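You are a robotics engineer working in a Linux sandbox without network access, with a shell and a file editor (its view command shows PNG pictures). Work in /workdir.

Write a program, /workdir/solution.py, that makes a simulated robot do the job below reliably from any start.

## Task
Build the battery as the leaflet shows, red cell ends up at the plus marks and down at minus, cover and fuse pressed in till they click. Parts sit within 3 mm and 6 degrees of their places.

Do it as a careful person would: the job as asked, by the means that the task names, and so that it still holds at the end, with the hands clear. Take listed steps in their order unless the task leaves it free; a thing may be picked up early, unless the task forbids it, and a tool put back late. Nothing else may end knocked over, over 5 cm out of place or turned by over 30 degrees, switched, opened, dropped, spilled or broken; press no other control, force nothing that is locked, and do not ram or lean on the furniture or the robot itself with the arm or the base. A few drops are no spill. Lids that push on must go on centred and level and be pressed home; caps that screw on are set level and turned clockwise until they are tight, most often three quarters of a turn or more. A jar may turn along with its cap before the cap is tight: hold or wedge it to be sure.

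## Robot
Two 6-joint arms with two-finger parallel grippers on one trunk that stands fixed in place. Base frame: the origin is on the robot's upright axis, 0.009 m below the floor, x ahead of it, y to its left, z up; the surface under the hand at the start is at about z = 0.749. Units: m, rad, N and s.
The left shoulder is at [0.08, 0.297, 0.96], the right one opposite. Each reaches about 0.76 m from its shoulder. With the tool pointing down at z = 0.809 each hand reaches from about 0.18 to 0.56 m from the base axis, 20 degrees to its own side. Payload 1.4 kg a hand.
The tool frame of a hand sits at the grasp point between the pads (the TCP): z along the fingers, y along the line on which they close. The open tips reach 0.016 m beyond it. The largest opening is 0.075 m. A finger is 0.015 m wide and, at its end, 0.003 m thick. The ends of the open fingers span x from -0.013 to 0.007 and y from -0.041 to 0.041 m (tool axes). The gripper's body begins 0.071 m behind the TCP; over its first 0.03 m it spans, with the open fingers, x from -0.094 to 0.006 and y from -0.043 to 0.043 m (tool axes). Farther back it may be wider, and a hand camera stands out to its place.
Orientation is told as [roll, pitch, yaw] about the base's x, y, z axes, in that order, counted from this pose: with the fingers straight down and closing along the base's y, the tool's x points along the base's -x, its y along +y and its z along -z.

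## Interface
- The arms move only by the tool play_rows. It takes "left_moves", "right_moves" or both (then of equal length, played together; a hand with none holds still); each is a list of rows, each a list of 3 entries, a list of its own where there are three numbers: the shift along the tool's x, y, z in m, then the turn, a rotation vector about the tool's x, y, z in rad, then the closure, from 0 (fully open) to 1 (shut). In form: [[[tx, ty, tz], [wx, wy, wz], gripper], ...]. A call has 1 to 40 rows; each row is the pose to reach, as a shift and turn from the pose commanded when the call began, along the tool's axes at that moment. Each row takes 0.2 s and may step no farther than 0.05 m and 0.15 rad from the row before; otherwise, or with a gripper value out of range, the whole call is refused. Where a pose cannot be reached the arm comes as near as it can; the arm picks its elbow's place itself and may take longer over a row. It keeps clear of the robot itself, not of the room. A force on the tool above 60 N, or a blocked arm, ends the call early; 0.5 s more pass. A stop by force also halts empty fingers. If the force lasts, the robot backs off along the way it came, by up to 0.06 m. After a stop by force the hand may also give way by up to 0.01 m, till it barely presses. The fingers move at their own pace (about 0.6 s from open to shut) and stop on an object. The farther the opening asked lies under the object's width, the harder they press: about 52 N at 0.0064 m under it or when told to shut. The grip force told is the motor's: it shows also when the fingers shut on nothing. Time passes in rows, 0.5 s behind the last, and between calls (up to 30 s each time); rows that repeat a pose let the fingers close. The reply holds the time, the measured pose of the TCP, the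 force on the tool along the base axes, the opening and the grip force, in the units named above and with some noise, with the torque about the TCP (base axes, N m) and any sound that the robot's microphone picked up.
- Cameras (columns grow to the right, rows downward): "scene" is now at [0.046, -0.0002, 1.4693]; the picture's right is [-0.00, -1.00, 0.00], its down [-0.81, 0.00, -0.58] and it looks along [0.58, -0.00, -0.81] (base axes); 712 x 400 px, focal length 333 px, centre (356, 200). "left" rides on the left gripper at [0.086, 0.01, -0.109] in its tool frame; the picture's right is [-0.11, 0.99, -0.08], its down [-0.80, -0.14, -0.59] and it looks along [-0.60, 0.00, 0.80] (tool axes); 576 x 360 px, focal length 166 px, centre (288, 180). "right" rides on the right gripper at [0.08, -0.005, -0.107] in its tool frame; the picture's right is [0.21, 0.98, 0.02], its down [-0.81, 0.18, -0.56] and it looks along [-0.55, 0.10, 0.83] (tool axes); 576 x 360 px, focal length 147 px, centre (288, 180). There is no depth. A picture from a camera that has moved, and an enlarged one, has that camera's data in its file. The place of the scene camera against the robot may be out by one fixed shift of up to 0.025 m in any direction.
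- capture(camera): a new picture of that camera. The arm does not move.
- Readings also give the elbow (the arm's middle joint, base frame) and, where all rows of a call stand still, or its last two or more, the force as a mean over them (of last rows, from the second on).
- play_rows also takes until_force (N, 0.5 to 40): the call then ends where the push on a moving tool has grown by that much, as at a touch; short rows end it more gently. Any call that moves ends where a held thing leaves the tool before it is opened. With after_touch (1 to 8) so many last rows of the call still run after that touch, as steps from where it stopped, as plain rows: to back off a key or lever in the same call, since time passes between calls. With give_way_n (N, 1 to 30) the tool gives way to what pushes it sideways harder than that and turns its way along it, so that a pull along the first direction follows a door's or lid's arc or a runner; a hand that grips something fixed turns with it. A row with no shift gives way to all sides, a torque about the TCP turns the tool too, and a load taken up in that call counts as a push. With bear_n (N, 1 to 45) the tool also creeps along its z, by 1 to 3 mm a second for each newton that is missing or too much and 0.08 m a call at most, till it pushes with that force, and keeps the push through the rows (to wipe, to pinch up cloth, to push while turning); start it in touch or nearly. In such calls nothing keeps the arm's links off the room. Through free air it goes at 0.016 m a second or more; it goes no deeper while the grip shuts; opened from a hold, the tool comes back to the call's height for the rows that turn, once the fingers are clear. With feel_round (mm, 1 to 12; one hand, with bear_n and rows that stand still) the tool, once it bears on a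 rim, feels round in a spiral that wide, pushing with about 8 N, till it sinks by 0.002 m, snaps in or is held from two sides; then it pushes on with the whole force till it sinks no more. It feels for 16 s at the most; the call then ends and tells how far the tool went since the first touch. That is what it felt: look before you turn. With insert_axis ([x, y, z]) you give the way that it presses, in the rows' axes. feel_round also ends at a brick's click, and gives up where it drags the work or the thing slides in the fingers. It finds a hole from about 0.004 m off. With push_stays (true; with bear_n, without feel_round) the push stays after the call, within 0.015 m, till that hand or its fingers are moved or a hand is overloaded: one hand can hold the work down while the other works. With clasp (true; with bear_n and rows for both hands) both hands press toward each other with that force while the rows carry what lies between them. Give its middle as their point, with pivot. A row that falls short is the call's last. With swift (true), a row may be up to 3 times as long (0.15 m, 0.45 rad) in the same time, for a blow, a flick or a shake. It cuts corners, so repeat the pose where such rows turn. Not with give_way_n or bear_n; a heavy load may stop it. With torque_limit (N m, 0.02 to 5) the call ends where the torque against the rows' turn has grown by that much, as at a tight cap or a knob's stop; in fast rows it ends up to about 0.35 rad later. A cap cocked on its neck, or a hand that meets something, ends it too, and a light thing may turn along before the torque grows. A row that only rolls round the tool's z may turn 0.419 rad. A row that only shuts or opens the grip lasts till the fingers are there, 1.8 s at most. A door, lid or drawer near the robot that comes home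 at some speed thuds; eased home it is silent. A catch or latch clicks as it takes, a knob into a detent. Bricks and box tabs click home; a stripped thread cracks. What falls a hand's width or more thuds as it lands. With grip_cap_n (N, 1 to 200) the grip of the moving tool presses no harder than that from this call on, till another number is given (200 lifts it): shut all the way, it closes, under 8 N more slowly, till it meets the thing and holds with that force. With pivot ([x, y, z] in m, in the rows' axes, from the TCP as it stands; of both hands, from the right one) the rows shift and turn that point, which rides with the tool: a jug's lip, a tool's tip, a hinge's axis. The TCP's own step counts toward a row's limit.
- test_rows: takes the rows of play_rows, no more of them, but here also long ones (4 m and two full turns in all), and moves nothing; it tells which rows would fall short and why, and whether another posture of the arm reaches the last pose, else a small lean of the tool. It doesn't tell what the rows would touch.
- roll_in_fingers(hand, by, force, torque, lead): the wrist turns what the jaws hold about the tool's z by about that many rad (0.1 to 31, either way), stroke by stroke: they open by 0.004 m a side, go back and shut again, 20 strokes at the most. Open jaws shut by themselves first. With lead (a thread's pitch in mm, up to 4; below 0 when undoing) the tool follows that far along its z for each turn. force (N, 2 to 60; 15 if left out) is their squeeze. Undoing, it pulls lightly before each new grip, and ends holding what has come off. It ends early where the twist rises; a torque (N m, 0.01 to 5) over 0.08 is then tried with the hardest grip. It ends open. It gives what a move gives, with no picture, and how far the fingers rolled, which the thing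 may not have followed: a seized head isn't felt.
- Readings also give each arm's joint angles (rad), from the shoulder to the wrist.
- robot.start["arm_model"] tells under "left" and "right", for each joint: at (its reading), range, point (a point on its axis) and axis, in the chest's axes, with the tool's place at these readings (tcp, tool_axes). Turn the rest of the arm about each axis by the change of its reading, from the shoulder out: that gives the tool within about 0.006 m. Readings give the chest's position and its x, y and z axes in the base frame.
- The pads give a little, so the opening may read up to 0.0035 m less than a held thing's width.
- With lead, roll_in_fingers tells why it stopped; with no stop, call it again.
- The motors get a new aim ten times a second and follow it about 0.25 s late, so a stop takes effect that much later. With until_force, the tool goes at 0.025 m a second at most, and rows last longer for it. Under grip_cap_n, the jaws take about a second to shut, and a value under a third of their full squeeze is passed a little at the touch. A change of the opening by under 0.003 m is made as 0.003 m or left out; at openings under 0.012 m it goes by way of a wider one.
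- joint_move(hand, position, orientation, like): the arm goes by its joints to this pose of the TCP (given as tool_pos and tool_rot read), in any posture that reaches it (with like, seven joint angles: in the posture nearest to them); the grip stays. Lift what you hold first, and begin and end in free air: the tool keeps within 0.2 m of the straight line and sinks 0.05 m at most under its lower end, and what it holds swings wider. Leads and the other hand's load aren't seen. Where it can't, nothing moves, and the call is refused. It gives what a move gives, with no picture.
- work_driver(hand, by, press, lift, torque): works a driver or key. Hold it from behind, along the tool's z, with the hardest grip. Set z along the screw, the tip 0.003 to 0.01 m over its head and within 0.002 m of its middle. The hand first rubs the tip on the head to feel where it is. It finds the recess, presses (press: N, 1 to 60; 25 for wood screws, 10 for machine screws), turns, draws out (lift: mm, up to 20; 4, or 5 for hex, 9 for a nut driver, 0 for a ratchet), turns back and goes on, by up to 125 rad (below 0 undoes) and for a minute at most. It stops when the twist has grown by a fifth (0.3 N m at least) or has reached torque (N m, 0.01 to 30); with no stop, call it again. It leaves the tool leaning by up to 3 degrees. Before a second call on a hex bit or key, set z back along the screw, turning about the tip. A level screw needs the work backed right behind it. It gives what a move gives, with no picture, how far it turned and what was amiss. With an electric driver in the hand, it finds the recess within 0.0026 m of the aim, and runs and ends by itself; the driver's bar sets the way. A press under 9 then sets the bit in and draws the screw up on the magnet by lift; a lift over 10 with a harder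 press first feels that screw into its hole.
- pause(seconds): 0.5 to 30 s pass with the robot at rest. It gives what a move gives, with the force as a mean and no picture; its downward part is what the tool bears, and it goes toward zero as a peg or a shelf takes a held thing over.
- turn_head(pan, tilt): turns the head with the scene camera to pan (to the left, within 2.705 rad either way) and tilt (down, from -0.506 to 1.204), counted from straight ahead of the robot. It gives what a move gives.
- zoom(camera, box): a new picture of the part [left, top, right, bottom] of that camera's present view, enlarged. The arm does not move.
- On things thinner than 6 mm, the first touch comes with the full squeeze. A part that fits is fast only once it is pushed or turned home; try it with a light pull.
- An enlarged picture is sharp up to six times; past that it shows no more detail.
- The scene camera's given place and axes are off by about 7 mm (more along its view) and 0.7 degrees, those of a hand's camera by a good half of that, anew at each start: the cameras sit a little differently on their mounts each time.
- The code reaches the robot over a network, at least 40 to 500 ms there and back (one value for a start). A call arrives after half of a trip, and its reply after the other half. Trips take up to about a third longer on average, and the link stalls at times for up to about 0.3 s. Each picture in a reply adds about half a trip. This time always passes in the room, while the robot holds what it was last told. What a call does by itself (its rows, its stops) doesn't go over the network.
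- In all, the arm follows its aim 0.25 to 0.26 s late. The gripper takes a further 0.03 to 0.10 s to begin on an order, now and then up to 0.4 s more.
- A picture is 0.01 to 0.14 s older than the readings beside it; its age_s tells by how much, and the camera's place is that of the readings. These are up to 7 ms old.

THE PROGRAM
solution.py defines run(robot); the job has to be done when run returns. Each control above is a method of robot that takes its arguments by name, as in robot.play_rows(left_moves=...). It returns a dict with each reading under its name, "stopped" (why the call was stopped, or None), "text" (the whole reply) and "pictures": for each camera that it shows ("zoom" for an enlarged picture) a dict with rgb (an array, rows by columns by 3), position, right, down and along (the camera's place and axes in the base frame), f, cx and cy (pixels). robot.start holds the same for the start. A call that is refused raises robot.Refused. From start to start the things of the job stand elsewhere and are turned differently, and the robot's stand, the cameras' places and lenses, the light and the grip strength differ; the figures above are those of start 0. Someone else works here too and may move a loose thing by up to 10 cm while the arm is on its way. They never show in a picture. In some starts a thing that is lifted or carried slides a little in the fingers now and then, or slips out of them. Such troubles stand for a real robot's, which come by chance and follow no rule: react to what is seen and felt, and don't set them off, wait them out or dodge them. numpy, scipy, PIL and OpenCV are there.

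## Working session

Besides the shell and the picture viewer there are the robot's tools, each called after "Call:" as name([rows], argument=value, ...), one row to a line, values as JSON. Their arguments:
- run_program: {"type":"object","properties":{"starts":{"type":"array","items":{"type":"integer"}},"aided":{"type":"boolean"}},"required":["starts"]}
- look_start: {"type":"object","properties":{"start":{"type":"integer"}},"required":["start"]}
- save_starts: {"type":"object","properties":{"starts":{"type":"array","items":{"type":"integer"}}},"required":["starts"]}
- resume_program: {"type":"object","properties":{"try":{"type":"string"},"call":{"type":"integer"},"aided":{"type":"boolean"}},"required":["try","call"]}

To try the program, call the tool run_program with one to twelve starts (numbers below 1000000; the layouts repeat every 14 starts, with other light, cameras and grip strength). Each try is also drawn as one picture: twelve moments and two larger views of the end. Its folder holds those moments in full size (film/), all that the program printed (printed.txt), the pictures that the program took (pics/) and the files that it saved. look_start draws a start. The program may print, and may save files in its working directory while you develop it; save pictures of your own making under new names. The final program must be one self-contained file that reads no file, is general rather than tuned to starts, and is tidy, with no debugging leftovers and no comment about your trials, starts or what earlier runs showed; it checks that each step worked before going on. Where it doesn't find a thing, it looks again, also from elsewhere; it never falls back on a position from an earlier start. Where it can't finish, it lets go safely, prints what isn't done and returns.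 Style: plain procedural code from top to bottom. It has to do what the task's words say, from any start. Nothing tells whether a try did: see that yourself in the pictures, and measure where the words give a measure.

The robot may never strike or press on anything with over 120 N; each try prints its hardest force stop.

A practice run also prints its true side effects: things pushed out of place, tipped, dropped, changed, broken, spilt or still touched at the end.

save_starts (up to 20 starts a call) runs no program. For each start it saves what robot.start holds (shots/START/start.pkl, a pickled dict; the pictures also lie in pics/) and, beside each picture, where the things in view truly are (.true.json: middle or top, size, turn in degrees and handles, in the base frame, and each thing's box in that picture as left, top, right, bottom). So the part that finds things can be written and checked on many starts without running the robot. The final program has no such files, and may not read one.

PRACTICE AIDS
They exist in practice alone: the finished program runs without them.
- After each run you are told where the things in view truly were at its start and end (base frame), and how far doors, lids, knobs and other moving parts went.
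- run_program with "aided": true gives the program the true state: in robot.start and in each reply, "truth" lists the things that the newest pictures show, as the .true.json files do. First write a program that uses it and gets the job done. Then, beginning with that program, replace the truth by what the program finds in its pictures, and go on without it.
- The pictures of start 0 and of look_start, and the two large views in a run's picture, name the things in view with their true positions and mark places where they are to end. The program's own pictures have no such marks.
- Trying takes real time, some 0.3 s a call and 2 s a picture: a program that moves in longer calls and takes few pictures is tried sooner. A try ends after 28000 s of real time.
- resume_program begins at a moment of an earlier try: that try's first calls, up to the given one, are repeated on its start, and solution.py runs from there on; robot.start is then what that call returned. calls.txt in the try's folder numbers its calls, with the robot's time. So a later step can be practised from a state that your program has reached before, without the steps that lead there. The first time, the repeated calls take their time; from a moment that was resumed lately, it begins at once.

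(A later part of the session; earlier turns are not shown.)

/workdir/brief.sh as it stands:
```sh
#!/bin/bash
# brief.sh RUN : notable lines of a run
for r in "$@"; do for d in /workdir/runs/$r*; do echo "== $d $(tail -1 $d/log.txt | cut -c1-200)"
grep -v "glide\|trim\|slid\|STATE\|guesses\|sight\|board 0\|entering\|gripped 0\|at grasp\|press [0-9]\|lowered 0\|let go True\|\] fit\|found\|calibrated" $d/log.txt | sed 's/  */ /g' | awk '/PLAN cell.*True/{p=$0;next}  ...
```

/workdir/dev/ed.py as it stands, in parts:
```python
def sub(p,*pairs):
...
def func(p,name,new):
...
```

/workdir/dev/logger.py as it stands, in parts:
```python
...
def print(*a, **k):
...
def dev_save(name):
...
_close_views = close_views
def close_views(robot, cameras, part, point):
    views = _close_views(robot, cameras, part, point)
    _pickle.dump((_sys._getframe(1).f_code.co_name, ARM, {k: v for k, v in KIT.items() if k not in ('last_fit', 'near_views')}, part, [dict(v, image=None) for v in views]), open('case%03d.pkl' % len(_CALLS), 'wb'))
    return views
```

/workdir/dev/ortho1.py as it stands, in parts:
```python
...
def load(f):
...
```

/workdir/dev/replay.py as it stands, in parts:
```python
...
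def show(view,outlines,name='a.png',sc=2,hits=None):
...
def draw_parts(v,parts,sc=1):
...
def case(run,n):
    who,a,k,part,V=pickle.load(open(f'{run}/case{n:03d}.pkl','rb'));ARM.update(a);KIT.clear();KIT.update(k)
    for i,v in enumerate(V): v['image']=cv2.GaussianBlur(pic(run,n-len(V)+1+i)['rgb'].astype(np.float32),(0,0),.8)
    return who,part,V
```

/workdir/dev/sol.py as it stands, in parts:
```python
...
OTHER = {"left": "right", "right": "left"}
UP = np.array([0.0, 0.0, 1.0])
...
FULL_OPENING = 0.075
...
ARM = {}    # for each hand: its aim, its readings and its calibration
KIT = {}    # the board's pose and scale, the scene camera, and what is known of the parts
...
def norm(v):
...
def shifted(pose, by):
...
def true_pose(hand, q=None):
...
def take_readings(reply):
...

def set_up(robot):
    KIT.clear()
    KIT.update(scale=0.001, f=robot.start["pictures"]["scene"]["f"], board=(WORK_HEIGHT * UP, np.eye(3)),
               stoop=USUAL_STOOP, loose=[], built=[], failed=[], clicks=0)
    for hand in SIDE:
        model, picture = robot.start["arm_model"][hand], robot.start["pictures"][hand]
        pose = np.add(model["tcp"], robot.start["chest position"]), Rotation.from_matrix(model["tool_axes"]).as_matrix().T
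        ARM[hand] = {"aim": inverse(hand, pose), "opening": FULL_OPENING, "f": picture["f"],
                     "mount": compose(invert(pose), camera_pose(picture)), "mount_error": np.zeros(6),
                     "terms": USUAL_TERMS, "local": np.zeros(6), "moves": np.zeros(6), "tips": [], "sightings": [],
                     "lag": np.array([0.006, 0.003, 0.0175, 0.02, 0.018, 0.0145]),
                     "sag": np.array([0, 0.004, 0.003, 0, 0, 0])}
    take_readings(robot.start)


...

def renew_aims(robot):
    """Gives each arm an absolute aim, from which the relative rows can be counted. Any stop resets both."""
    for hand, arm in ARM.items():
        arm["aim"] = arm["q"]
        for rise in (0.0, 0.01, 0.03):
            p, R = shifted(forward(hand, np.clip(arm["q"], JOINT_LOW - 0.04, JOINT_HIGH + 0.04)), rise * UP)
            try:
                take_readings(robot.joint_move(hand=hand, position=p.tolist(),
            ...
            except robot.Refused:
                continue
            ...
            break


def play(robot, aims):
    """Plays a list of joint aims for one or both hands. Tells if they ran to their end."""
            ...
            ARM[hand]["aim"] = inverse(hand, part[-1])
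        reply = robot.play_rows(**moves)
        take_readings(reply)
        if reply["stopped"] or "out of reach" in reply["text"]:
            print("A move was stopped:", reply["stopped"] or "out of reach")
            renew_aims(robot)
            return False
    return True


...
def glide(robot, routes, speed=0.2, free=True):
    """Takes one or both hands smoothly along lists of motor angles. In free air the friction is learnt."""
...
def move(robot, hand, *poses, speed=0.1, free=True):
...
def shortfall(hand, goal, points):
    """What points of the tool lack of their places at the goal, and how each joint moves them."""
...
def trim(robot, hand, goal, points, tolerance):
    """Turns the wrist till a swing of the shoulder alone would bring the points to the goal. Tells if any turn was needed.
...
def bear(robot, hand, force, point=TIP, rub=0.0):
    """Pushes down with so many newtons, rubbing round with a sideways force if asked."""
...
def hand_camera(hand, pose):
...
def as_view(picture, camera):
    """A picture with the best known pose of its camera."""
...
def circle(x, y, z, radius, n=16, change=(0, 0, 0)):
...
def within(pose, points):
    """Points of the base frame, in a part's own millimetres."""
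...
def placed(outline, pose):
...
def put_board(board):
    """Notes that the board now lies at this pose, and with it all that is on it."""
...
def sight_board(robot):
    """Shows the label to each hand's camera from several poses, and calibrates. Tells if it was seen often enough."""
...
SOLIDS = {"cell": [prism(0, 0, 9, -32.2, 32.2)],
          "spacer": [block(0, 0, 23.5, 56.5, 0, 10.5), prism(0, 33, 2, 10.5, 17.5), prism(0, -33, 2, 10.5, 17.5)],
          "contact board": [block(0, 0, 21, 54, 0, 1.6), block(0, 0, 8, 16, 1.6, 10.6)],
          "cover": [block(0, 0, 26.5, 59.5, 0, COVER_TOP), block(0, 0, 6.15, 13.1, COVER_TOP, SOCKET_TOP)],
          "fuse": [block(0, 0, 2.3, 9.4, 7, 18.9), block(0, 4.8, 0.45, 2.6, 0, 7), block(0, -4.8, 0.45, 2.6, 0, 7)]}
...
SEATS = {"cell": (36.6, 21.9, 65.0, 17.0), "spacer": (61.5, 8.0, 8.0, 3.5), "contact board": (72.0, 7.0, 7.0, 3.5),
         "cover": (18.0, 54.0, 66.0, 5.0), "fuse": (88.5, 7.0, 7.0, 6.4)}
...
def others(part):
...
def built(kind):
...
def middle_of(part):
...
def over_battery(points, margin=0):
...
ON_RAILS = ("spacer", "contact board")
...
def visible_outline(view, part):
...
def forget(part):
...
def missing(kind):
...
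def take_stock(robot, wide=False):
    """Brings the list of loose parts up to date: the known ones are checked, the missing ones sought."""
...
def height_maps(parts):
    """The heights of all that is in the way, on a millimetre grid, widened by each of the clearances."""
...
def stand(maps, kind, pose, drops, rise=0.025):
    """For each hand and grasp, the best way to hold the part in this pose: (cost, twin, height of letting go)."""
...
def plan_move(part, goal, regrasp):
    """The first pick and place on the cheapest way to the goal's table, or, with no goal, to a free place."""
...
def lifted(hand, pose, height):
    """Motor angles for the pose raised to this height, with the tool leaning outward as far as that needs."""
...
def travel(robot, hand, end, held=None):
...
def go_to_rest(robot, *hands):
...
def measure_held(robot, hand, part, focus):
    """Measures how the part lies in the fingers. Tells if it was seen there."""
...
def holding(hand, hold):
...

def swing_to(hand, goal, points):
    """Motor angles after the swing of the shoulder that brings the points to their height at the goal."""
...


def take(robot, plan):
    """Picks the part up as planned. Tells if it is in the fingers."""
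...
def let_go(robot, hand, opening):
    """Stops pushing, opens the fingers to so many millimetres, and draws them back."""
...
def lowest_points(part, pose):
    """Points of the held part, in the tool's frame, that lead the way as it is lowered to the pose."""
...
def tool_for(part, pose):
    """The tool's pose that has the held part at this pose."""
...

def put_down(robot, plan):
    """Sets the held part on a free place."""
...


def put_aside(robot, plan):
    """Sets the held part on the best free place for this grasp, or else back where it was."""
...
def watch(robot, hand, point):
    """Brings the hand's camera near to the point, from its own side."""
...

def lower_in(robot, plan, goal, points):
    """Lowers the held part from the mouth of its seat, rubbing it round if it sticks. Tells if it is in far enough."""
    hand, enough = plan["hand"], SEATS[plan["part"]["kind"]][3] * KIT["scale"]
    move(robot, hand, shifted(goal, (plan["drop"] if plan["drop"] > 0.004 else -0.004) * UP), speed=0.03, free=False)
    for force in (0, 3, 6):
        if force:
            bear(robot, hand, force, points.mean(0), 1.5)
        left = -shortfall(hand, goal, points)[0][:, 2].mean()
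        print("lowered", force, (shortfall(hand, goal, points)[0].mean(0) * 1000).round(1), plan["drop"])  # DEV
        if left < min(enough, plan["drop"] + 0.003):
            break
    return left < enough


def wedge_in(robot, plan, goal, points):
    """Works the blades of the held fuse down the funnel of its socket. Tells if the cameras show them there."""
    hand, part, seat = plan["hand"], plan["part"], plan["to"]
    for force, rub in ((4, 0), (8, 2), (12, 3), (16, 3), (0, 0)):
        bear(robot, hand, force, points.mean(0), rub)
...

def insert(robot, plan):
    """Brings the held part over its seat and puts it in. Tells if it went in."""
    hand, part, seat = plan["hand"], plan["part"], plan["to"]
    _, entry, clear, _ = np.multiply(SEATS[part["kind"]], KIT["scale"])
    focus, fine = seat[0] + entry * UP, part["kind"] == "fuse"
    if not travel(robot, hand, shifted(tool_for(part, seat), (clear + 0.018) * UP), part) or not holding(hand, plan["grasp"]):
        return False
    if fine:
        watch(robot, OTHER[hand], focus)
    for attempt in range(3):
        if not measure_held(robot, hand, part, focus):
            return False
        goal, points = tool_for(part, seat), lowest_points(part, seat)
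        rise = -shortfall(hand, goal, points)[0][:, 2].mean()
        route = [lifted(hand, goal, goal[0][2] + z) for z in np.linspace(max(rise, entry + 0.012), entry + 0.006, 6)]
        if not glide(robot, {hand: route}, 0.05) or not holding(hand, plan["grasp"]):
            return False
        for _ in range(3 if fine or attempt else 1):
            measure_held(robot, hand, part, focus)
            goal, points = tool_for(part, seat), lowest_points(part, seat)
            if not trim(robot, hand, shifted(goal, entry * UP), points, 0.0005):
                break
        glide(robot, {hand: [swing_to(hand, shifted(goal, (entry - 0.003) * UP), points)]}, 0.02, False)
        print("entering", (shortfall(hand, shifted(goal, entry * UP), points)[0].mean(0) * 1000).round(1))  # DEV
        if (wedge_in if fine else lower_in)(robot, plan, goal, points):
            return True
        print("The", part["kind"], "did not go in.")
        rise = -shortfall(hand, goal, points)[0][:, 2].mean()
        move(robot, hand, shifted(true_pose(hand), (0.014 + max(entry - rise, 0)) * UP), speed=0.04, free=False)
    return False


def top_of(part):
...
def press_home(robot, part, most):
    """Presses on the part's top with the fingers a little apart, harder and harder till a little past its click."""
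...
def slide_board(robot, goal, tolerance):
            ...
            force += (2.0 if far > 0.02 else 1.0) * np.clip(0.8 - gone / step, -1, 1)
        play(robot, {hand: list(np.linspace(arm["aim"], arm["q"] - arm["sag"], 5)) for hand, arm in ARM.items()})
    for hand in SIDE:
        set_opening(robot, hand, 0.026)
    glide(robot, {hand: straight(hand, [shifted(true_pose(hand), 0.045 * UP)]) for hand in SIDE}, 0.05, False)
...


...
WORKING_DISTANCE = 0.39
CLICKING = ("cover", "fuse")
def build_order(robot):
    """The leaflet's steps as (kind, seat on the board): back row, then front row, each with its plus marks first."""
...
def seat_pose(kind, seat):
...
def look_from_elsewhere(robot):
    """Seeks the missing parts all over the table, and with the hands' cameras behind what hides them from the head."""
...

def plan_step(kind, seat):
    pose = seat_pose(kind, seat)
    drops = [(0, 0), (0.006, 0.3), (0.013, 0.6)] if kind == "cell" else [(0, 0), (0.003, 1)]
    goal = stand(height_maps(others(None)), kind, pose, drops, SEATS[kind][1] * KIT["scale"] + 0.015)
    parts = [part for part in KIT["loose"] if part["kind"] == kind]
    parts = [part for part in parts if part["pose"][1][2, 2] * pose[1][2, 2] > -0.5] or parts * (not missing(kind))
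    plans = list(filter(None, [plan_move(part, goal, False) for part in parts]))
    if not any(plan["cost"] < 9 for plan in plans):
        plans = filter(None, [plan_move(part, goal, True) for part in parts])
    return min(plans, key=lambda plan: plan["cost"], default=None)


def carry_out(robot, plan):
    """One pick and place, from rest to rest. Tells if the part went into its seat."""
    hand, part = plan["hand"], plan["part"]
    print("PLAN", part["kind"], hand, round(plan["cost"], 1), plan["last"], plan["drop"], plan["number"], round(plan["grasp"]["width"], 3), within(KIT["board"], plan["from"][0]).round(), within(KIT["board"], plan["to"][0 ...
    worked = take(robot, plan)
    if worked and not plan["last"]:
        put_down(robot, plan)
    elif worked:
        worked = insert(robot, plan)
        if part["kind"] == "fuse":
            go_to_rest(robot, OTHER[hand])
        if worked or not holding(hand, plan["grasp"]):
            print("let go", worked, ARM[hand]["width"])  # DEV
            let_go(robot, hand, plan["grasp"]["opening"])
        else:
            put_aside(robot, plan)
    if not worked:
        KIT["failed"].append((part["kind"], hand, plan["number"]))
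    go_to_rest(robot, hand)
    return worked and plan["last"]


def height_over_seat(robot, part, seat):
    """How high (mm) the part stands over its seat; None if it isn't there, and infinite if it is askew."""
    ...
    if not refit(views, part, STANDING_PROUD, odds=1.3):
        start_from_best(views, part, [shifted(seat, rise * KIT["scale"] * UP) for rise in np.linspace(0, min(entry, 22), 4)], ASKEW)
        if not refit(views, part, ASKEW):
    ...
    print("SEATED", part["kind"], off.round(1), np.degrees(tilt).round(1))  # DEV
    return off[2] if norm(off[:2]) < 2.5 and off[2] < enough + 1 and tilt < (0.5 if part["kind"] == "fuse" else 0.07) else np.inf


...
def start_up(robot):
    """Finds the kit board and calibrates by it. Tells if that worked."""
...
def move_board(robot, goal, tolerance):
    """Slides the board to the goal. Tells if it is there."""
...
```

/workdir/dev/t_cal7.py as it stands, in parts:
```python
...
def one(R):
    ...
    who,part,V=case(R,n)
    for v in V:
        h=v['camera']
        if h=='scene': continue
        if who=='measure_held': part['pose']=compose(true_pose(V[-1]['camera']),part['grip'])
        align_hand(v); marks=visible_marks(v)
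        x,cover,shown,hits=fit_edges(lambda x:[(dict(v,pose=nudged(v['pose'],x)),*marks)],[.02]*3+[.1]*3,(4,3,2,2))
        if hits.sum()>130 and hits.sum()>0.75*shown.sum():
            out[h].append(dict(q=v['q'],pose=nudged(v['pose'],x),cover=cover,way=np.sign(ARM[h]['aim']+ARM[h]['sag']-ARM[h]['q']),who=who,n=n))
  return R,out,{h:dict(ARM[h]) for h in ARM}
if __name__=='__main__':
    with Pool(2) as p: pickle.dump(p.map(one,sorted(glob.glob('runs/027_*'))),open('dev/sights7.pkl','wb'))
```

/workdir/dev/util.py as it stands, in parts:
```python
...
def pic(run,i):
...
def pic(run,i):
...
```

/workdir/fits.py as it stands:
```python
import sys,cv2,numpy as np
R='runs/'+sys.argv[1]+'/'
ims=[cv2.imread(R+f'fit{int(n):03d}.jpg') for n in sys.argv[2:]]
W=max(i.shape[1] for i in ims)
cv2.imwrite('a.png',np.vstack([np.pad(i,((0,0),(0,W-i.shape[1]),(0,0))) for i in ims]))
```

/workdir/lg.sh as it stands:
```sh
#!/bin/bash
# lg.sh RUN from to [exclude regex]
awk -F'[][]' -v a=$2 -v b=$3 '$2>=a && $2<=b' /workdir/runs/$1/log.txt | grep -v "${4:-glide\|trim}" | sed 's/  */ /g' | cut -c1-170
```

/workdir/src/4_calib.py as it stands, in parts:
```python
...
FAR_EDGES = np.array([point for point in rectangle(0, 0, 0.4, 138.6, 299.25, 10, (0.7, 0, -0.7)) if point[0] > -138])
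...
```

View /workdir/a.png

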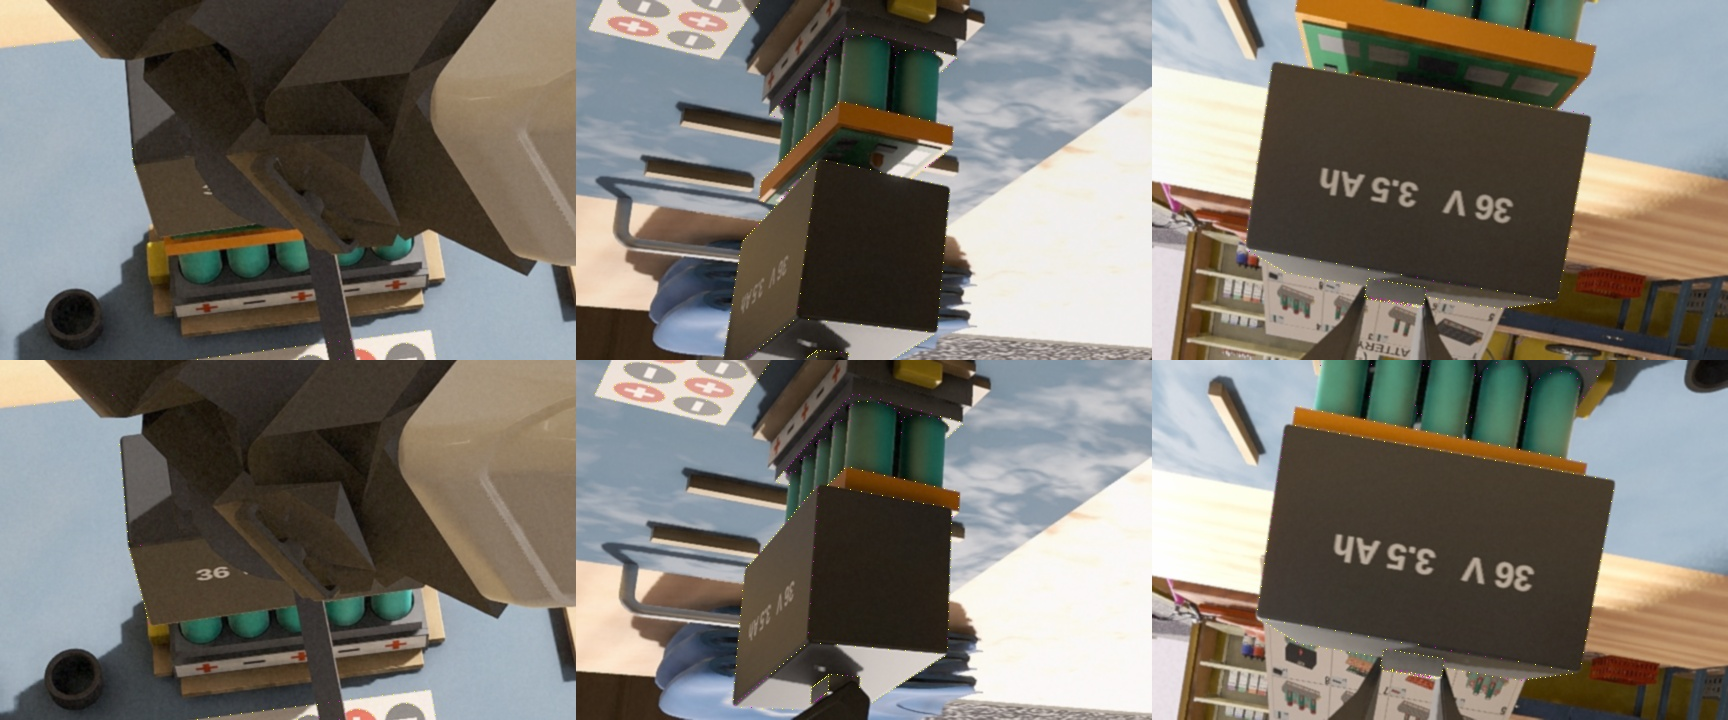

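```bash
cd /workdir && python3 - <<'E'
import sys; sys.path.insert(0,'dev')
from ed import *
func('8_handle.py','lower_in','''
def lower_in(robot, plan, goal, points):
    """Lowers the held part from the mouth of its seat step by step, rubbing it round if it sticks. Tells if it is in far enough."""
    hand, (_, entry, _, enough) = plan["hand"], np.multiply(SEATS[plan["part"]["kind"]], KIT["scale"])
    end, forces = plan["drop"] if plan["drop"] > 0.004 else -0.004, [3, 6]
    left, stuck = height_left(hand, goal, points), False
    while left > min(enough, plan["drop"] + 0.003) and holding(hand, plan["grasp"]):
        if stuck and (not forces or left > entry + 0.006) or norm(shortfall(hand, goal, points)[0].mean(0)[:2]) > 0.008:
            return left < enough
        if stuck:
            bear(robot, hand, forces.pop(0), points.mean(0), 1.5)
        else:
            step = 0.01 if left > entry - 0.004 else 0.025
            move(robot, hand, shifted(goal, max(left - step, end) * UP), speed=0.03, free=False)
        left, stuck = height_left(hand, goal, points), height_left(hand, goal, points) > left - 0.004
        print("lowered", len(forces), (shortfall(hand, goal, points)[0].mean(0) * 1000).round(1), plan["drop"])  # DEV
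    return left < enough
''')
sub('8_handle.py',('''def swing_to(hand, goal, points):''','''def height_left(hand, goal, points):
    return -shortfall(hand, goal, points)[0][:, 2].mean()


def swing_to(hand, goal, points):'''))
func('8_handle.py','insert','''
def insert(robot, plan):
    """Brings the held part over its seat and puts it in. Tells if it went in."""
    hand, part, seat = plan["hand"], plan["part"], plan["to"]
    _, entry, clear, _ = np.multiply(SEATS[part["kind"]], KIT["scale"])
    focus, fine = seat[0] + entry * UP, part["kind"] == "fuse"
    if not carry(robot, plan, shifted(seat, (clear + 0.018) * UP)):
        return False
    if fine:
        watch(robot, OTHER[hand], focus)
    for attempt in range(3):
        if not holding(hand, plan["grasp"]) or not measure_held(robot, hand, part, focus):
            return False
        goal, points = tool_for(part, seat), lowest_points(part, seat)
        rises = np.linspace(max(height_left(hand, goal, points), entry + 0.012), entry + 0.006, 6)
        if not glide(robot, {hand: [lifted(hand, goal, goal[0][2] + z) for z in rises]}, 0.05) or not holding(hand, plan["grasp"]):
            return False
        for _ in range(3 if fine or attempt else 1):
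            measure_held(robot, hand, part, focus)
            goal, points = tool_for(part, seat), lowest_points(part, seat)
            if not trim(robot, hand, shifted(goal, entry * UP), points, 0.0005):
                break
        if height_left(hand, goal, points) < entry + 0.014:
            glide(robot, {hand: [swing_to(hand, shifted(goal, (entry - 0.003) * UP), points)]}, 0.02, False)
            print("entering", (shortfall(hand, shifted(goal, entry * UP), points)[0].mean(0) * 1000).round(1))  # DEV
            if (wedge_in if fine else lower_in)(robot, plan, goal, points):
                return True
        print("The", part["kind"], "did not go in.")
        rise = 0.014 + max(entry - height_left(hand, goal, points), 0)
        move(robot, hand, shifted(true_pose(hand), rise * UP), speed=0.04, free=False)
    return False
''')
func('8_handle.py','put_down','''
def carry(robot, plan, pose):
    """Brings the held part to this pose. Tells if it is still in the fingers."""
    hand, part = plan["hand"], plan["part"]
    ARM[hand]["local"] = ARM[hand]["local"] / 2
    return travel(robot, hand, tool_for(part, pose), part) and holding(hand, plan["grasp"])


def put_down(robot, plan):
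    """Sets the held part on a free place."""
    hand, part = plan["hand"], plan["part"]
    if carry(robot, plan, shifted(plan["to"], 0.02 * UP)):
        measure_held(robot, hand, part, middle_of(dict(part, pose=plan["to"])) + 0.02 * UP)
        goal = tool_for(part, plan["to"])
        move(robot, hand, shifted(goal, 0.012 * UP), shifted(goal, (plan["drop"] or -0.005) * UP), speed=0.03, free=False)
    let_go(robot, hand, plan["grasp"]["opening"])
    part.update(pose=plan["to"], propped=False)
''')
sub('8_handle.py',('''        play(robot, {hand: list(np.linspace(arm["aim"], arm["q"] - arm["sag"], 5)) for hand, arm in ARM.items()})
''','''        play(robot, {hand: list(np.linspace(arm["aim"], arm["q"] - arm["sag"], 5)) for hand, arm in ARM.items()})
        put_board(shifted(goal, -sum(left.values()) / 2))
'''))
sub('2_motion.py',('''        reply = robot.play_rows(**moves)
        take_readings(reply)
''','''        try:
            reply = robot.play_rows(**moves)
            take_readings(reply)
        except robot.Refused as refusal:
            reply = {"stopped": str(refusal) or "refused"}
'''))
func('9_job.py','plan_step','''
def plan_step(kind, seat):
    """The next pick and place for this step. What lies loose on the battery is taken first."""
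    pose, parts = seat_pose(kind, seat), [part for part in KIT["loose"] if part["kind"] == kind]
    parts = [part for part in parts if part["pose"][1][2, 2] * pose[1][2, 2] > -0.5] or parts * (not missing(kind))
    stray = next((part for part in KIT["loose"] if over_battery(middle_of(part), 5)), None)
    if stray and not any(part is stray for part in parts):
        return plan_move(stray, None, True)
    drops = [(0, 0), (0.006, 0.3), (0.013, 0.6)] if kind == "cell" else [(0, 0), (0.003, 1)]
    goal = stand(height_maps(others(stray)), kind, pose, drops, SEATS[kind][1] * KIT["scale"] + 0.015)
    for regrasp in (False, True):
        plans = list(filter(None, [plan_move(part, goal, regrasp) for part in ([stray] if stray else parts)]))
        if any(plan["cost"] < 9 for plan in plans):
            break
    return min(plans, key=lambda plan: plan["cost"], default=None)
''')
func('9_job.py','carry_out','''
def carry_out(robot, plan):
    """One pick and place, from rest to rest. Tells if the part was left at its seat."""
    hand, part, at_seat = plan["hand"], plan["part"], False
    print("PLAN", part["kind"], hand, round(plan["cost"], 1), plan["last"], plan["drop"], plan["number"], round(plan["grasp"]["width"], 3), within(KIT["board"], plan["from"][0]).round(), within(KIT["board"], plan["to"][0]).round())  # DEV
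    worked = take(robot, plan)
    if worked and not plan["last"]:
        put_down(robot, plan)
    elif worked:
        worked = insert(robot, plan)
        if part["kind"] == "fuse":
            go_to_rest(robot, OTHER[hand])
        at_seat = worked or not holding(hand, plan["grasp"])
        if at_seat:
            print("let go", worked, ARM[hand]["width"])  # DEV
            let_go(robot, hand, plan["grasp"]["opening"])
        else:
            put_aside(robot, plan)
    if not worked:
        KIT["failed"].append((part["kind"], hand, plan["number"]))
    go_to_rest(robot, hand)
    return at_seat
''')
sub('9_job.py',("for rise in np.linspace(0, min(entry, 22), 4)]","for rise in np.linspace(0, entry, 4 + int(entry / 12))]"),
("norm(off[:2]) < 2.5 and","norm(off[:2]) < 2.7 and"))
func('9_job.py','settle','''
def settle(robot, part, seat):
    """Checks the loose part in its seat and presses it home where that is needed. If it is home, it counts as built."""
    clicking = part["kind"] in CLICKING
    for presses in range(4):
        height = height_over_seat(robot, part, seat)
        if height is None or height == np.inf:
            break
        if height < 1.8 and (not clicking or KIT["clicks"] or presses == 3):
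            forget(part)
            KIT["built"].append(dict(part, seat=seat, silent=clicking and not KIT["clicks"]))
            KIT.update(failed=[], clicks=0)
            return True
        if presses < 3:
            press_home(robot, part, (55 if clicking else 15) + 15 * min(presses, 1))
    print("The", part["kind"], "is not in its seat.")
    part["propped"] = True
    return False


def check_stack(robot):
    """After a mishap, sees whether the parts that only lie on the cells are still in their seats."""
    while KIT["built"] and KIT["built"][-1]["kind"] in ON_RAILS:
        part = KIT["built"].pop()
        height = height_over_seat(robot, part, part["seat"])
        if height is not None and height < 1.8:
            KIT["built"].append(part)
            return
        KIT["loose"].append(part)
''')
func('9_job.py','build','''
def try_step(robot, kind, seat):
    """One move toward having a part of this kind in this seat. Tells if there was any to make."""
    if not take_stock(robot):
        return False
    pose = seat_pose(kind, seat)
    for part in KIT["loose"]:
        if part["kind"] == kind and norm(part["pose"][0] - pose[0]) < 0.006 and part["pose"][1][:, 2] @ pose[1][:, 2] > 0.9:
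            if settle(robot, part, pose):
                return True
    plan = plan_step(kind, seat)
    if not plan:
        look_from_elsewhere(robot)
        plan = plan_step(kind, seat)
    if plan and not (carry_out(robot, plan) and settle(robot, plan["part"], plan["to"])) and plan["last"]:
        check_stack(robot)
    return bool(plan)


def build(robot):
    """Takes the leaflet's steps in turn, as far as they can be done. Gives those that are left."""
    steps, done, tries = build_order(robot), len(KIT["built"]), 0
    while len(KIT["built"]) < len(steps) and tries < 12:
        dev_save(len(KIT["built"]))  # DEV
        tries += 1 if try_step(robot, *steps[len(KIT["built"])]) else 5
        if len(KIT["built"]) > done:
            done, tries = len(KIT["built"]), 0
    return steps[len(KIT["built"]):]
''')
func('9_job.py','run','''
def do_job(robot):
    """Gives a list of what is not done."""
    if not start_up(robot):
        return ["the kit board was not found, and nothing is built"]
    KIT["home"] = home = KIT["board"]
    dev_save("start")  # DEV
    move_board(robot, shifted(home, home[1][:, 0] * (WORKING_DISTANCE - home[0][0])), 0.02)
    sight_board(robot)
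    KIT["clicks"] = 0
    left = [kind for kind, _ in build(robot)]
    faults = [f"{left.count(kind)} x {kind} to be built in" for kind in SOLIDS if kind in left]
    faults += ["no click was heard from the " + part["kind"] for part in KIT["built"] if part["silent"]]
    dev_save("built")  # DEV
    if not move_board(robot, home, 0.01):
        faults.append("the kit board is not quite back in its place")
    return faults


def run(robot):
    set_up(robot)
    try:
        faults = do_job(robot)
    except robot.Refused as refusal:
        faults = [f"only {len(KIT['built'])} parts are built in, since the robot refused a call ({refusal})"]
        for hand, arm in ARM.items():
            let_go(robot, hand, min(arm["width"] + 0.014, FULL_OPENING) * 1000)
    print("Not done: " + "; ".join(faults) + "." if faults else "The battery is built.")
''')
sub('9_job.py',('''    set_up(robot)
    renew_aims(robot)
''','''    renew_aims(robot)
'''))
E
python3 - <<'E'
s=open('/workdir/dev/logger.py').read()
s=s.replace('''    views = _close_views(robot, cameras, part, point)
    _pickle.dump((_sys._getframe(1).f_code.co_name, ARM,''','''    before = _pickle.loads(_pickle.dumps(ARM))
    views = _close_views(robot, cameras, part, point)
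    for h in ARM: before[h]['q'] = ARM[h]['q']
    _pickle.dump((_sys._getframe(1).f_code.co_name, before,''')
open('/workdir/dev/logger.py','w').write(s)
s=open('/workdir/dev/replay.py').read()
s=s.replace('''    return who,part,V''','''    for v in V:
        if v['camera'] in ARM and 'stoop' in KIT: v['pose']=hand_camera(v['camera'],true_pose(v['camera'],v['q']))
    return who,part,V
def serve(V):
    it=iter(V); sol.look_at=lambda *a: next(it)
_CALLS=[]
exec("def dev_fit"+open('/workdir/dev/logger.py').read().split("def dev_fit")[1].split("def dev_save")[0].replace("'fit%03d%s.jpg' % (len(_CALLS), tag)","'/workdir/a.png'").replace(", [1, 95]",""))
sol.dev_fit=dev_fit
def state(run,n):
    a,k=pickle.load(open(f'{run}/state{n:03d}.pkl','rb'));ARM.update(a);KIT.clear();KIT.update(k)''')
open('/workdir/dev/replay.py','w').write(s)
E
./build.sh; python3 -m pyflakes dev/sol.py 2>&1 | head
```

```text
python3.13: No module named pyflakes
```

Call:
run_program(starts=[4,1])

```text
start 4: the program ran to its end; ended at 1188 s after 747 calls; force stops 0; side effects: none; picture: runs/028_start4/film.png
truly, at the start (base frame, m): battery cell middle [0.441, 0.034, 0.783], turned -91.0 degrees; battery cell middle [0.442, 0.149, 0.783], turned 138.0 degrees; battery cell middle [0.426, 0.224, 0.783], turned -42.0 degrees; battery cell middle [0.456, 0.266, 0.783], turned 61.0 degrees; battery cell middle [0.488, 0.039, 0.783], turned 176.0 degrees; battery cell middle [0.487, 0.177, 0.783], turned 145.0 degrees; battery cell middle [0.466, 0.214, 0.783], turned -11.0 degrees; battery cell middle [0.537, 0.102, 0.783], turned 132.0 degrees; battery cell middle [0.535, 0.154, 0.783], turned -78.0 degrees; battery cell middle [0.532, 0.205, 0.783],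 turned 164.0 degrees; cell spacer middle [0.538, -0.198, 0.767], turned 84.0 degrees; contact board middle [0.623, -0.186, 0.764], turned 102.0 degrees; battery cover middle [0.648, 0.176, 0.777], turned 11.0 degrees; blade fuse middle [0.415, -0.183, 0.747], turned -88.0 degrees; battery base middle [0.564, 0.0, 0.763], turned -87.0 degrees; blue t-shirt middle [0.515, 0.491, 0.769], its own corners (two of the hem, then the upper outer ends) [[0.438, 0.481, 0.739], [0.509, 0.494, 0.739], [0.57, 0.392, 0.739], [0.458, 0.564, 0.739]], the middle of its top edge [0.601, 0.471, 0.743], 20% lying open
truly, at the end (base frame, m): battery cell middle [0.579, -0.031, 0.788], turned -89.0 degrees; battery cell middle [0.554, 0.014, 0.788], turned 124.0 degrees; battery cell middle [0.556, -0.032, 0.788], turned -14.0 degrees; battery cell middle [0.556, -0.054, 0.788], turned 16.0 degrees; battery cell middle [0.577, 0.014, 0.788], turned 179.0 degrees; battery cell middle [0.579, -0.054, 0.788], turned 74.0 degrees; battery cell middle [0.554, 0.037, 0.787], turned -37.0 degrees; battery cell middle [0.578, -0.008, 0.788], turned -152.0 degrees; battery cell middle [0.555, -0.009, 0.788], turned 137.0 degrees; cell spacer middle [0.566, -0.008, 0.823], turned 92.0 degrees; contact board middle [0.566, -0.009, 0.83], turned -88.0 degrees; battery cover middle [0.662, 0.182, 0.777], turned 14.0 degrees; blade fuse middle [0.474, -0.26, 0.76], turned -88.0 degrees; blue t-shirt middle [0.515, 0.491, 0.769], its own corners (two of the hem, then the upper outer ends) [[0.438, 0.481, 0.739], [0.509, 0.494, 0.739], [0.57, 0.392, 0.739], [0.458, 0.564, 0.739]], the middle of its top edge [0.601, 0.471, 0.743], 20% lying open; folded blue t-shirt middle [0.549, -0.474, 0.789],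 turned -87.0 degrees; folded blue t-shirt middle [0.55, -0.473, 0.768], turned -86.0 degrees
real s 1304 cpu 177

start 1: the program ran to its end; ended at 1020 s after 622 calls; force stops 0; side effects: none; picture: runs/028_start1/film.png
truly, at the start (base frame, m): battery cell middle [0.453, 0.036, 0.781], turned -130.0 degrees; battery cell middle [0.449, 0.084, 0.781], turned 88.0 degrees; battery cell middle [0.431, 0.15, 0.781], turned 85.0 degrees; battery cell middle [0.441, 0.204, 0.781], turned 71.0 degrees; battery cell middle [0.484, -0.001, 0.781], turned -34.0 degrees; battery cell middle [0.492, 0.089, 0.781], turned -61.0 degrees; battery cell middle [0.485, 0.159, 0.781], turned 67.0 degrees; battery cell middle [0.53, 0.022, 0.781], turned -160.0 degrees; battery cell middle [0.534, 0.092, 0.781], turned 65.0 degrees; battery cell middle [0.53, 0.139, 0.781], turned 161.0 degrees; cell spacer middle [0.565, -0.222, 0.766], turned -85.0 degrees; contact board middle [0.658, -0.23, 0.761], turned -59.0 degrees; battery cover middle [0.626, 0.078, 0.775], turned 94.0 degrees; blade fuse middle [0.459, -0.202, 0.752], turned -109.0 degrees; blue t-shirt middle [0.495, 0.44, 0.77], its own corners (two of the hem, then the upper outer ends) [[0.419, 0.425, 0.74], [0.49, 0.442, 0.74], [0.555, 0.344, 0.74], [0.435, 0.51, 0.74]], the middle of its top edge [0.582, 0.424, 0.744], 20% lying open; battery base middle [0.568, -0.049, 0.762], turned -85.0 degrees
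truly, at the end (base frame, m): battery cell middle [0.588, -0.077, 0.785], turned -141.0 degrees; battery cell middle [0.564, -0.037, 0.785], turned 62.0 degrees; battery cell middle [0.567, -0.078, 0.785], turned 61.0 degrees; battery cell middle [0.569, -0.099, 0.785], turned 29.0 degrees; battery cell middle [0.584, -0.035, 0.785], turned -45.0 degrees; battery cell middle [0.59, -0.097, 0.785], turned -10.0 degrees; battery cell middle [0.565, -0.057, 0.785], turned 37.0 degrees; battery cell middle [0.582, -0.014, 0.785], turned -126.0 degrees; battery cell middle [0.586, -0.056, 0.785], turned 11.0 degrees; battery cell middle [0.562, -0.016, 0.785], turned 151.0 degrees; cell spacer middle [0.576, -0.056, 0.817], turned -85.0 degrees; contact board middle [0.667, -0.232, 0.76], turned -58.0 degrees; battery cover middle [0.635, 0.076, 0.775], turned 93.0 degrees; blade fuse middle [0.466, -0.204, 0.752], turned -109.0 degrees; blue t-shirt middle [0.495, 0.44, 0.77], its own corners (two of the hem, then the upper outer ends) [[0.419, 0.425, 0.74], [0.49, 0.442, 0.74], [0.555, 0.344, 0.74], [0.435, 0.51, 0.74]], the middle of its top edge [0.582, 0.424, 0.744], 20% lying open; folded blue t-shirt middle [0.576, -0.523, 0.79], turned -85.0 degrees
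real s 1164 cpu 145
```

```bash
cd /workdir && sed -i 's/lowered 0/lowered 2/' brief.sh && ./brief.sh 028 | head -70
```

```text
== /workdir/runs/028_start1 [622] Not done: 1 x contact board to be built in; 1 x cover to be built in; 1 x fuse to be built in.
[74] BOARD [15.1 2.5 0. ] [ 0. 0. -0.4]
[436] PLAN spacer right 3.3 True 0 2 0.045 [ -17. -177. 4.] [ 0. 0. 62.]
[468] SEATED spacer [-0.3 0.1 0.5] 0.0
[471] lost fuse [ -28. -154. 9.]
[473] PLAN fuse right 5.0 False 0 0 0.018 [-15. 27. 72.] [-101. -109. 2.]
[476] The fuse is not where it was.
[482] PLAN fuse right 2.4 False 0 3 0.018 [ -0. -32. 74.] [-108. -240. 2.]
[485] The fuse is not where it was.
[491] PLAN fuse right 5.2 False 0 1 0.018 [-15. -23. 72.] [-106. -246. 2.]
[494] The fuse is not where it was.
[500] PLAN fuse right 5.5 False 0 0 0.018 [-15. -23. 72.] [-101. -109. 2.]
[503] The fuse is not where it was.
[561] BOARD [-7.2 -7. -0. ] [ 0. 0. -0.1]
[564] lost fuse [ 3. 24. 81.]
[596] BOARD [38.4 -8.8 0. ] [0. 0. 4.4]
[599] lost fuse [ 99. -241. 2.]
[622] BOARD [ 4.9 -2.8 -0. ] [ 0. 0. -0.3]
[622] Not done: 1 x contact board to be built in; 1 x cover to be built in; 1 x fuse to be built in.
== /workdir/runs/028_start4 [747] Not done: 1 x cover to be built in; 1 x fuse to be built in.
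[48] PLAN fuse right 4.2 False 0 25 0.015 [-152. -166. 7.] [ -95. -240. 19.]
[92] BOARD [15. 4.7 -0. ] [ 0. 0. -0.9]
[411] PLAN cell left 3.6 True 0.013 24 0.018 [-124. 228. 32.] [-11. -22. 37.]
[419] TEXT stopped in row 8 (left hand): the held thing left the tool; the commanded pose is now the measured one
[419] A move was stopped: stopped in row 8 (left hand): the held thing left the tool; the commanded pose is now the measured one
[421] The cell was not gripped.
[464] PLAN spacer right 3.2 True 0 2 0.048 [ -34. -185. 8.] [ 0. 0. 61.]
[494] SEATED spacer [-0.3 0.8 0.4] 0.1
[497] PLAN contact board right 3.3 True 0 10 0.016 [ 54. -180. 2.] [ 0. 0. 72.]
[525] SEATED contact board [-0.5 0.6 0. ] 0.9
[528] PLAN cover left 10.2 False 0 25 0.027 [ 83. 210. 26.] [-137. 0. 27.]
[540] The cover was not gripped.
[547] PLAN cover left 11.0 False 0 24 0.027 [ 84. 210. 26.] [ 58. 155. 27.]
[559] The cover was not gripped.
[566] PLAN cover left 11.2 False 0 25 0.027 [ 88. 209. 26.] [-137. 0. 27.]
[569] The cover is not where it was.
[575] PLAN cover left 12.2 False 0 25 0.027 [ 88. 209. 26.] [-137. 0. 27.]
[578] The cover is not where it was.
[584] PLAN cover left 12.2 False 0 24 0.027 [ 88. 209. 26.] [ 58. 155. 27.]
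[591] The cover was not gripped.
[598] PLAN cover left 13.0 False 0 35 0.071 [ 90. 209. 26.] [-137. 0. 27.]
[611] The cover was not gripped.
[618] PLAN cover left 13.2 False 0 36 0.071 [ 92. 211. 26.] [-137. 0. 27.]
[631] The cover was not gripped.
[638] PLAN cover left 13.2 False 0 25 0.027 [ 92. 211. 26.] [-137. 0. 27.]
[641] The cover is not where it was.
[647] PLAN cover left 14.0 False 0 35 0.071 [ 91. 211. 26.] [-137. 0. 27.]
[660] The cover was not gripped.
[667] PLAN cover left 13.6 False 0 24 0.027 [ 91. 218. 26.] [ 58. 155. 27.]
[670] The cover is not where it was.
[676] PLAN cover left 14.2 False 0 36 0.071 [ 91. 219. 26.] [-137. 0. 27.]
[687] The cover was not gripped.
[694] PLAN cover left 14.2 False 0 25 0.027 [ 91. 220. 26.] [-137. 0. 27.]
[697] The cover is not where it was.
[728] BOARD [-12. -3.2 -0. ] [0. 0. 0.8]
[747] BOARD [-0.4 -2. 0. ] [ 0. 0. -0.5]
[747] Not done: 1 x cover to be built in; 1 x fuse to be built in.
```

```bash
cd /workdir && grep "found fuse\|lost fuse" runs/028_start1/log.txt | sed 's/  */ /g' | head -8; ./lg.sh 028_start4 528 560 "STATE" | cut -c1-140 | head -32; python3 fits.py 028_start4 531 569
```

```text
[104] found fuse [ -28. -154. 9.] [-0.45 -0.9 -0. ] 32 10
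[471] lost fuse [ -28. -154. 9.]
[473] found fuse [-15. 27. 85.] [0. 0. 1.] 58 23
[482] found fuse [ 4. -20. 74.] [0.27 0.96 0. ] 64 39
[491] found fuse [-15. -23. 85.] [0. 0. 1.] 49 46
[500] found fuse [-15. -23. 85.] [0. 0. 1.] 69 41
[509] found fuse [ 3. 24. 81.] [ 0.59 -0.8 0. ] 70 50
[564] lost fuse [ 3. 24. 81.]
[528] PLAN cover left 10.2 False 0 25 0.027 [ 83. 210. 26.] [-137. 0. 27.]
[529] glide left [-8. 0. -2. -1. -1. -7.] [-1.1 -3.6 0.3] [-1. 1. 1. -1. -1. -1.] [-0.3 -0.8 1.6] 0.0407
[531] fit cover s45/121 s34/59 l82/133 l8/23 moved [-1.7 0.1 -0. ] [-1. -0.9 -0.3] [ 10. -2. -2. 3. -7. -13.]
[532] glide left [ -0. -4. -12. 25. 2. 2.] [-1.7 0.4 4.7] [ 1. 1. 1. -1. 1. 1.] [-0.5 -1.8 5. ] 0.0406
[532] trim left 5.73 [-22. -0. 0.] [-450.7 990.3 1067.9 999.8 33.8 970. ]
[533] trim left 6.12 [-23.5 -0. 0. ] [-452.1 984.6 1070.7 998.9 28.6 968.6]
[534] trim left 6.14 [-23.6 -0. 0. ] [-452.3 984.6 1069.9 999.7 28.6 968.4]
[535] trim left 6.02 [-23.1 -0. 0. ] [-452.7 985.1 1069.3 999.7 28.5 968. ]
[536] trim left 5.98 [-22.9 -0. 0. ] [-452.9 985.3 1068.9 999.9 28.5 967.8]
[537] trim left 5.94 [-22.9 -0. -0. ] [-453.1 985.3 1069. 999.9 28.7 969.6]
[538] trim left 6.06 [-23.3 -4.2 -0. ] [-453.4 984.8 1069.1 1000.3 28.7 969.3]
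[540] glide left [ 0. -21. 2. -5. 3. 0.] [ 3.5 -2.1 9.1] [0. 1. 0. 0. 0. 0.] [-2.4 1.2 4.1] 0.0407
[540] at grasp [-1.5 1.5 -9.3]
[540] The cover was not gripped.
[543] glide left [ 2. -3. 6. -4. 2. 2.] [ 0.1 0.5 -0.1] [ 0. -1. -1. 1. 0. 0.] [-0.3 0.6 -0.7] 0.0407
[544] glide left [-2. 1. -0. 2. -1. 1.] [-0. -0.7 -0.4] [ 1. -1. 1. -1. 1. 1.] [2.2 1.6 1. ] 0.0407
[547] PLAN cover left 11.0 False 0 24 0.027 [ 84. 210. 26.] [ 58. 155. 27.]
[548] glide left [-5. 0. 3. 6. 2. -2.] [-3.1 -1.6 -0.5] [-1. 1. 1. -1. -1. -1.] [0.8 0.1 1.9] 0.0407
[550] fit cover s35/69 s33/53 l55/104 l0/0 moved [ 0.7 0.5 -0. ] [-0.1 0.2 -0.4] [ 9. -2. 2. 8. -13. 6.]
[551] glide left [ -3. -30. -40. 78. -13. -0.] [-2.4 2.1 25.7] [ 1. 1. 1. -1. 1. 0.] [ 1.1 -4. 14.5] 0.0405
[551] trim left 13.98 [-52.5 4.7 0. ] [-500.5 1143. 745.1 1276.2 -110.3 908.8]
[552] trim left 14.13 [-53.5 0. 0. ] [-502.3 1133.7 751.3 1273.4 -112.4 908.5]
[553] trim left 14.28 [-53.9 5.2 -0. ] [-503.2 1138.5 742.1 1280.8 -117.8 908.7]
[554] trim left 11.86 [-45.2 0. -0. ] [-504. 1133. 751.6 1264.9 -115.6 908.7]
[555] trim left 9.24 [-34.8 6.8 -0. ] [-503.5 1136.5 740.5 1262.9 -119.4 908.1]
[556] trim left 9.11 [-34.6 4.7 -0. ] [-503. 1133.3 746.2 1258.6 -115.6 909.5]
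[557] trim left 9.18 [-34.5 7. -0. ] [-502.1 1133.2 746.9 1257.9 -115.6 910.4]
[559] glide left [ -1. -54. -20. 15. -5. 1.] [ 9.5 -4.5 30. ] [0. 1. 0. 0. 0. 0.] [-3.5 -0.1 11. ] 0.0407
[559] at grasp [ 6. 1.6 -30.2]
[559] The cover was not gripped.
```

View /workdir/a.png

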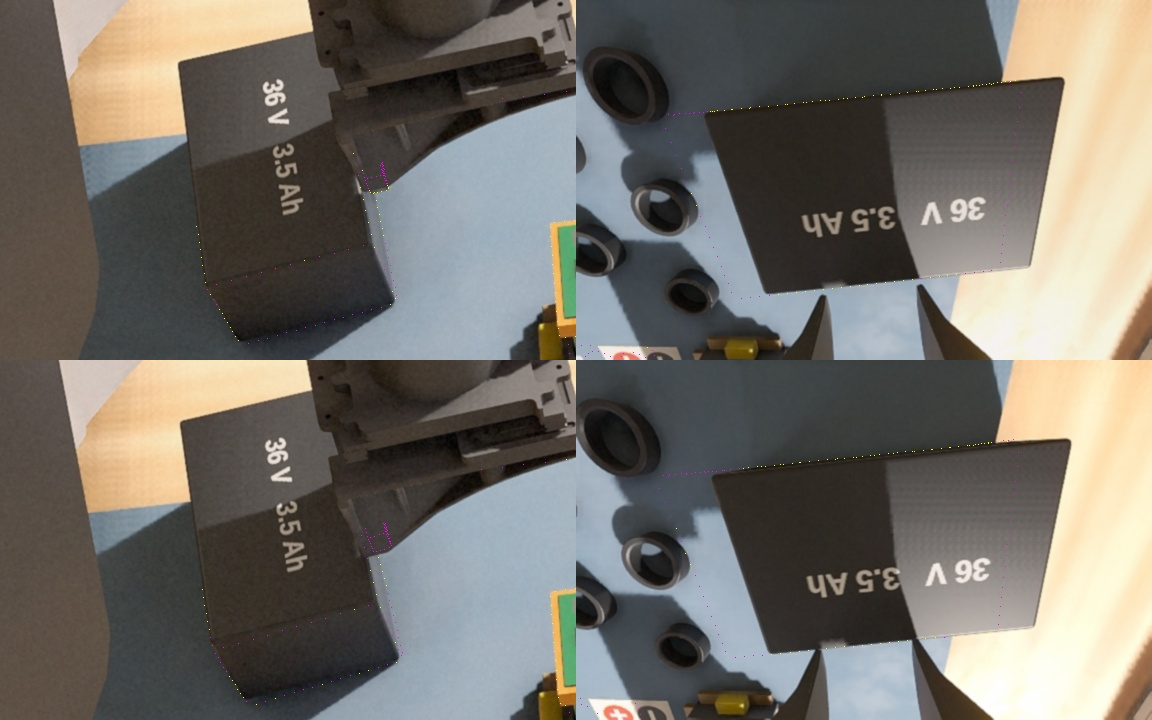

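```bash
cd /workdir && grep -h "errors\|calibrated\|found cover" runs/028_start4/log.txt runs/028_start1/log.txt | sed 's/  */ /g; s/\. / /g'; cat > dev/t7.py <<'E'
import sys; sys.path.insert(0,'dev')
from replay import *
run='runs/028_start4'
who,part,V=case(run,531)
print({h:((ARM[h]['terms']*1000).round(1).tolist(),(ARM[h]['mount_error']*1000).round(1)) for h in ARM})
v=as_view(pic(run,527),'scene')
A=draw_parts(v,[part],1.5)[:540]
v=V[1]; o=np.vstack([placed(np.vstack([FAR_EDGES]+[circle(u,vv+50*k,14,14) for u,vv,n in ((-110,105,4),(-65,130,3),(-20,105,3)) for k in range(n)]),KIT['board']),placed(visible_outline(v,part)[0],part['pose'])])
cv2.imwrite('a.png',np.hstack([A,show(v,o,None,1.5)]))
E
python3 dev/t7.py
```

```text
[43] sighting errors [2 2 2 3 1 1 2 2 3 1.]
[43] calibrated [0.5512 0.0195 0.753 ] 5.0 1.0267 [-0.004 -0.0156]
[43] sighting errors [2 2 1 3 3 2 1 2 2 2 3 1.]
[43] calibrated [0.5502 0.0184 0.7515] 5.08 1.0243 [-0.0028 -0.0113]
[48] found cover [ 88 176 26.] [ 0.24 -0.97 -0.01] 323 45
[116] sighting errors [1 2 2 3 3 2 4 1 1 2 3 2 2 2 3 2 3 1 2 1 3 2 2 1.]
[116] calibrated [0.4036 0.0101 0.7512] 4.42 1.0236 [-0.0039 -0.0091]
[575] found cover [ 94 174 26.] [ 0.24 -0.97 -0.01] 288 80
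[584] found cover [ 94 174 26.] [ 0.24 -0.97 -0.01] 284 84
[647] found cover [ 99 177 26.] [ 0.28 -0.96 -0.01] 279 89
[676] found cover [ 98 185 26.] [ 0.27 -0.96 -0.01] 211 128
[703] found cover [ 98 186 26.] [ 0.28 -0.96 -0.01] 284 83
[43] sighting errors [1 1 1 3 1 2 1 1 2 2 3 1.]
[43] calibrated [ 0.561 -0.0548 0.7496] 5.15 0.9501 [-0 -0.013]
[48] found cover [ 68 133 27.] [1 0.08 0.01] 272 13
[98] sighting errors [2 2 2 2 1 2 2 1 2 3 3 1 1 2 3 2 3 1 2 1 1 2 3 1.]
[98] calibrated [ 0.4043 -0.0682 0.7491] 4.75 0.9484 [-0.0001 -0.0132]
{'left': ([[36.9, -9.5, 9.6, 86.7, -27.2, -35.2], [0.0, 0.8, 4.3, 13.6, 15.9, 0.0]], array([-2.7, -2.7, -0.7,  2.4, -1. , -2.6])), 'right': ([[43.9, -3.9, 2.5, -13.6, -9.7, 85.5], [0.0, 0.3, 2.2, 11.6, 11.5, 0.0]], array([  3.1,  -1.6,   1.3,   0. , -17.4,   7.4]))}
```

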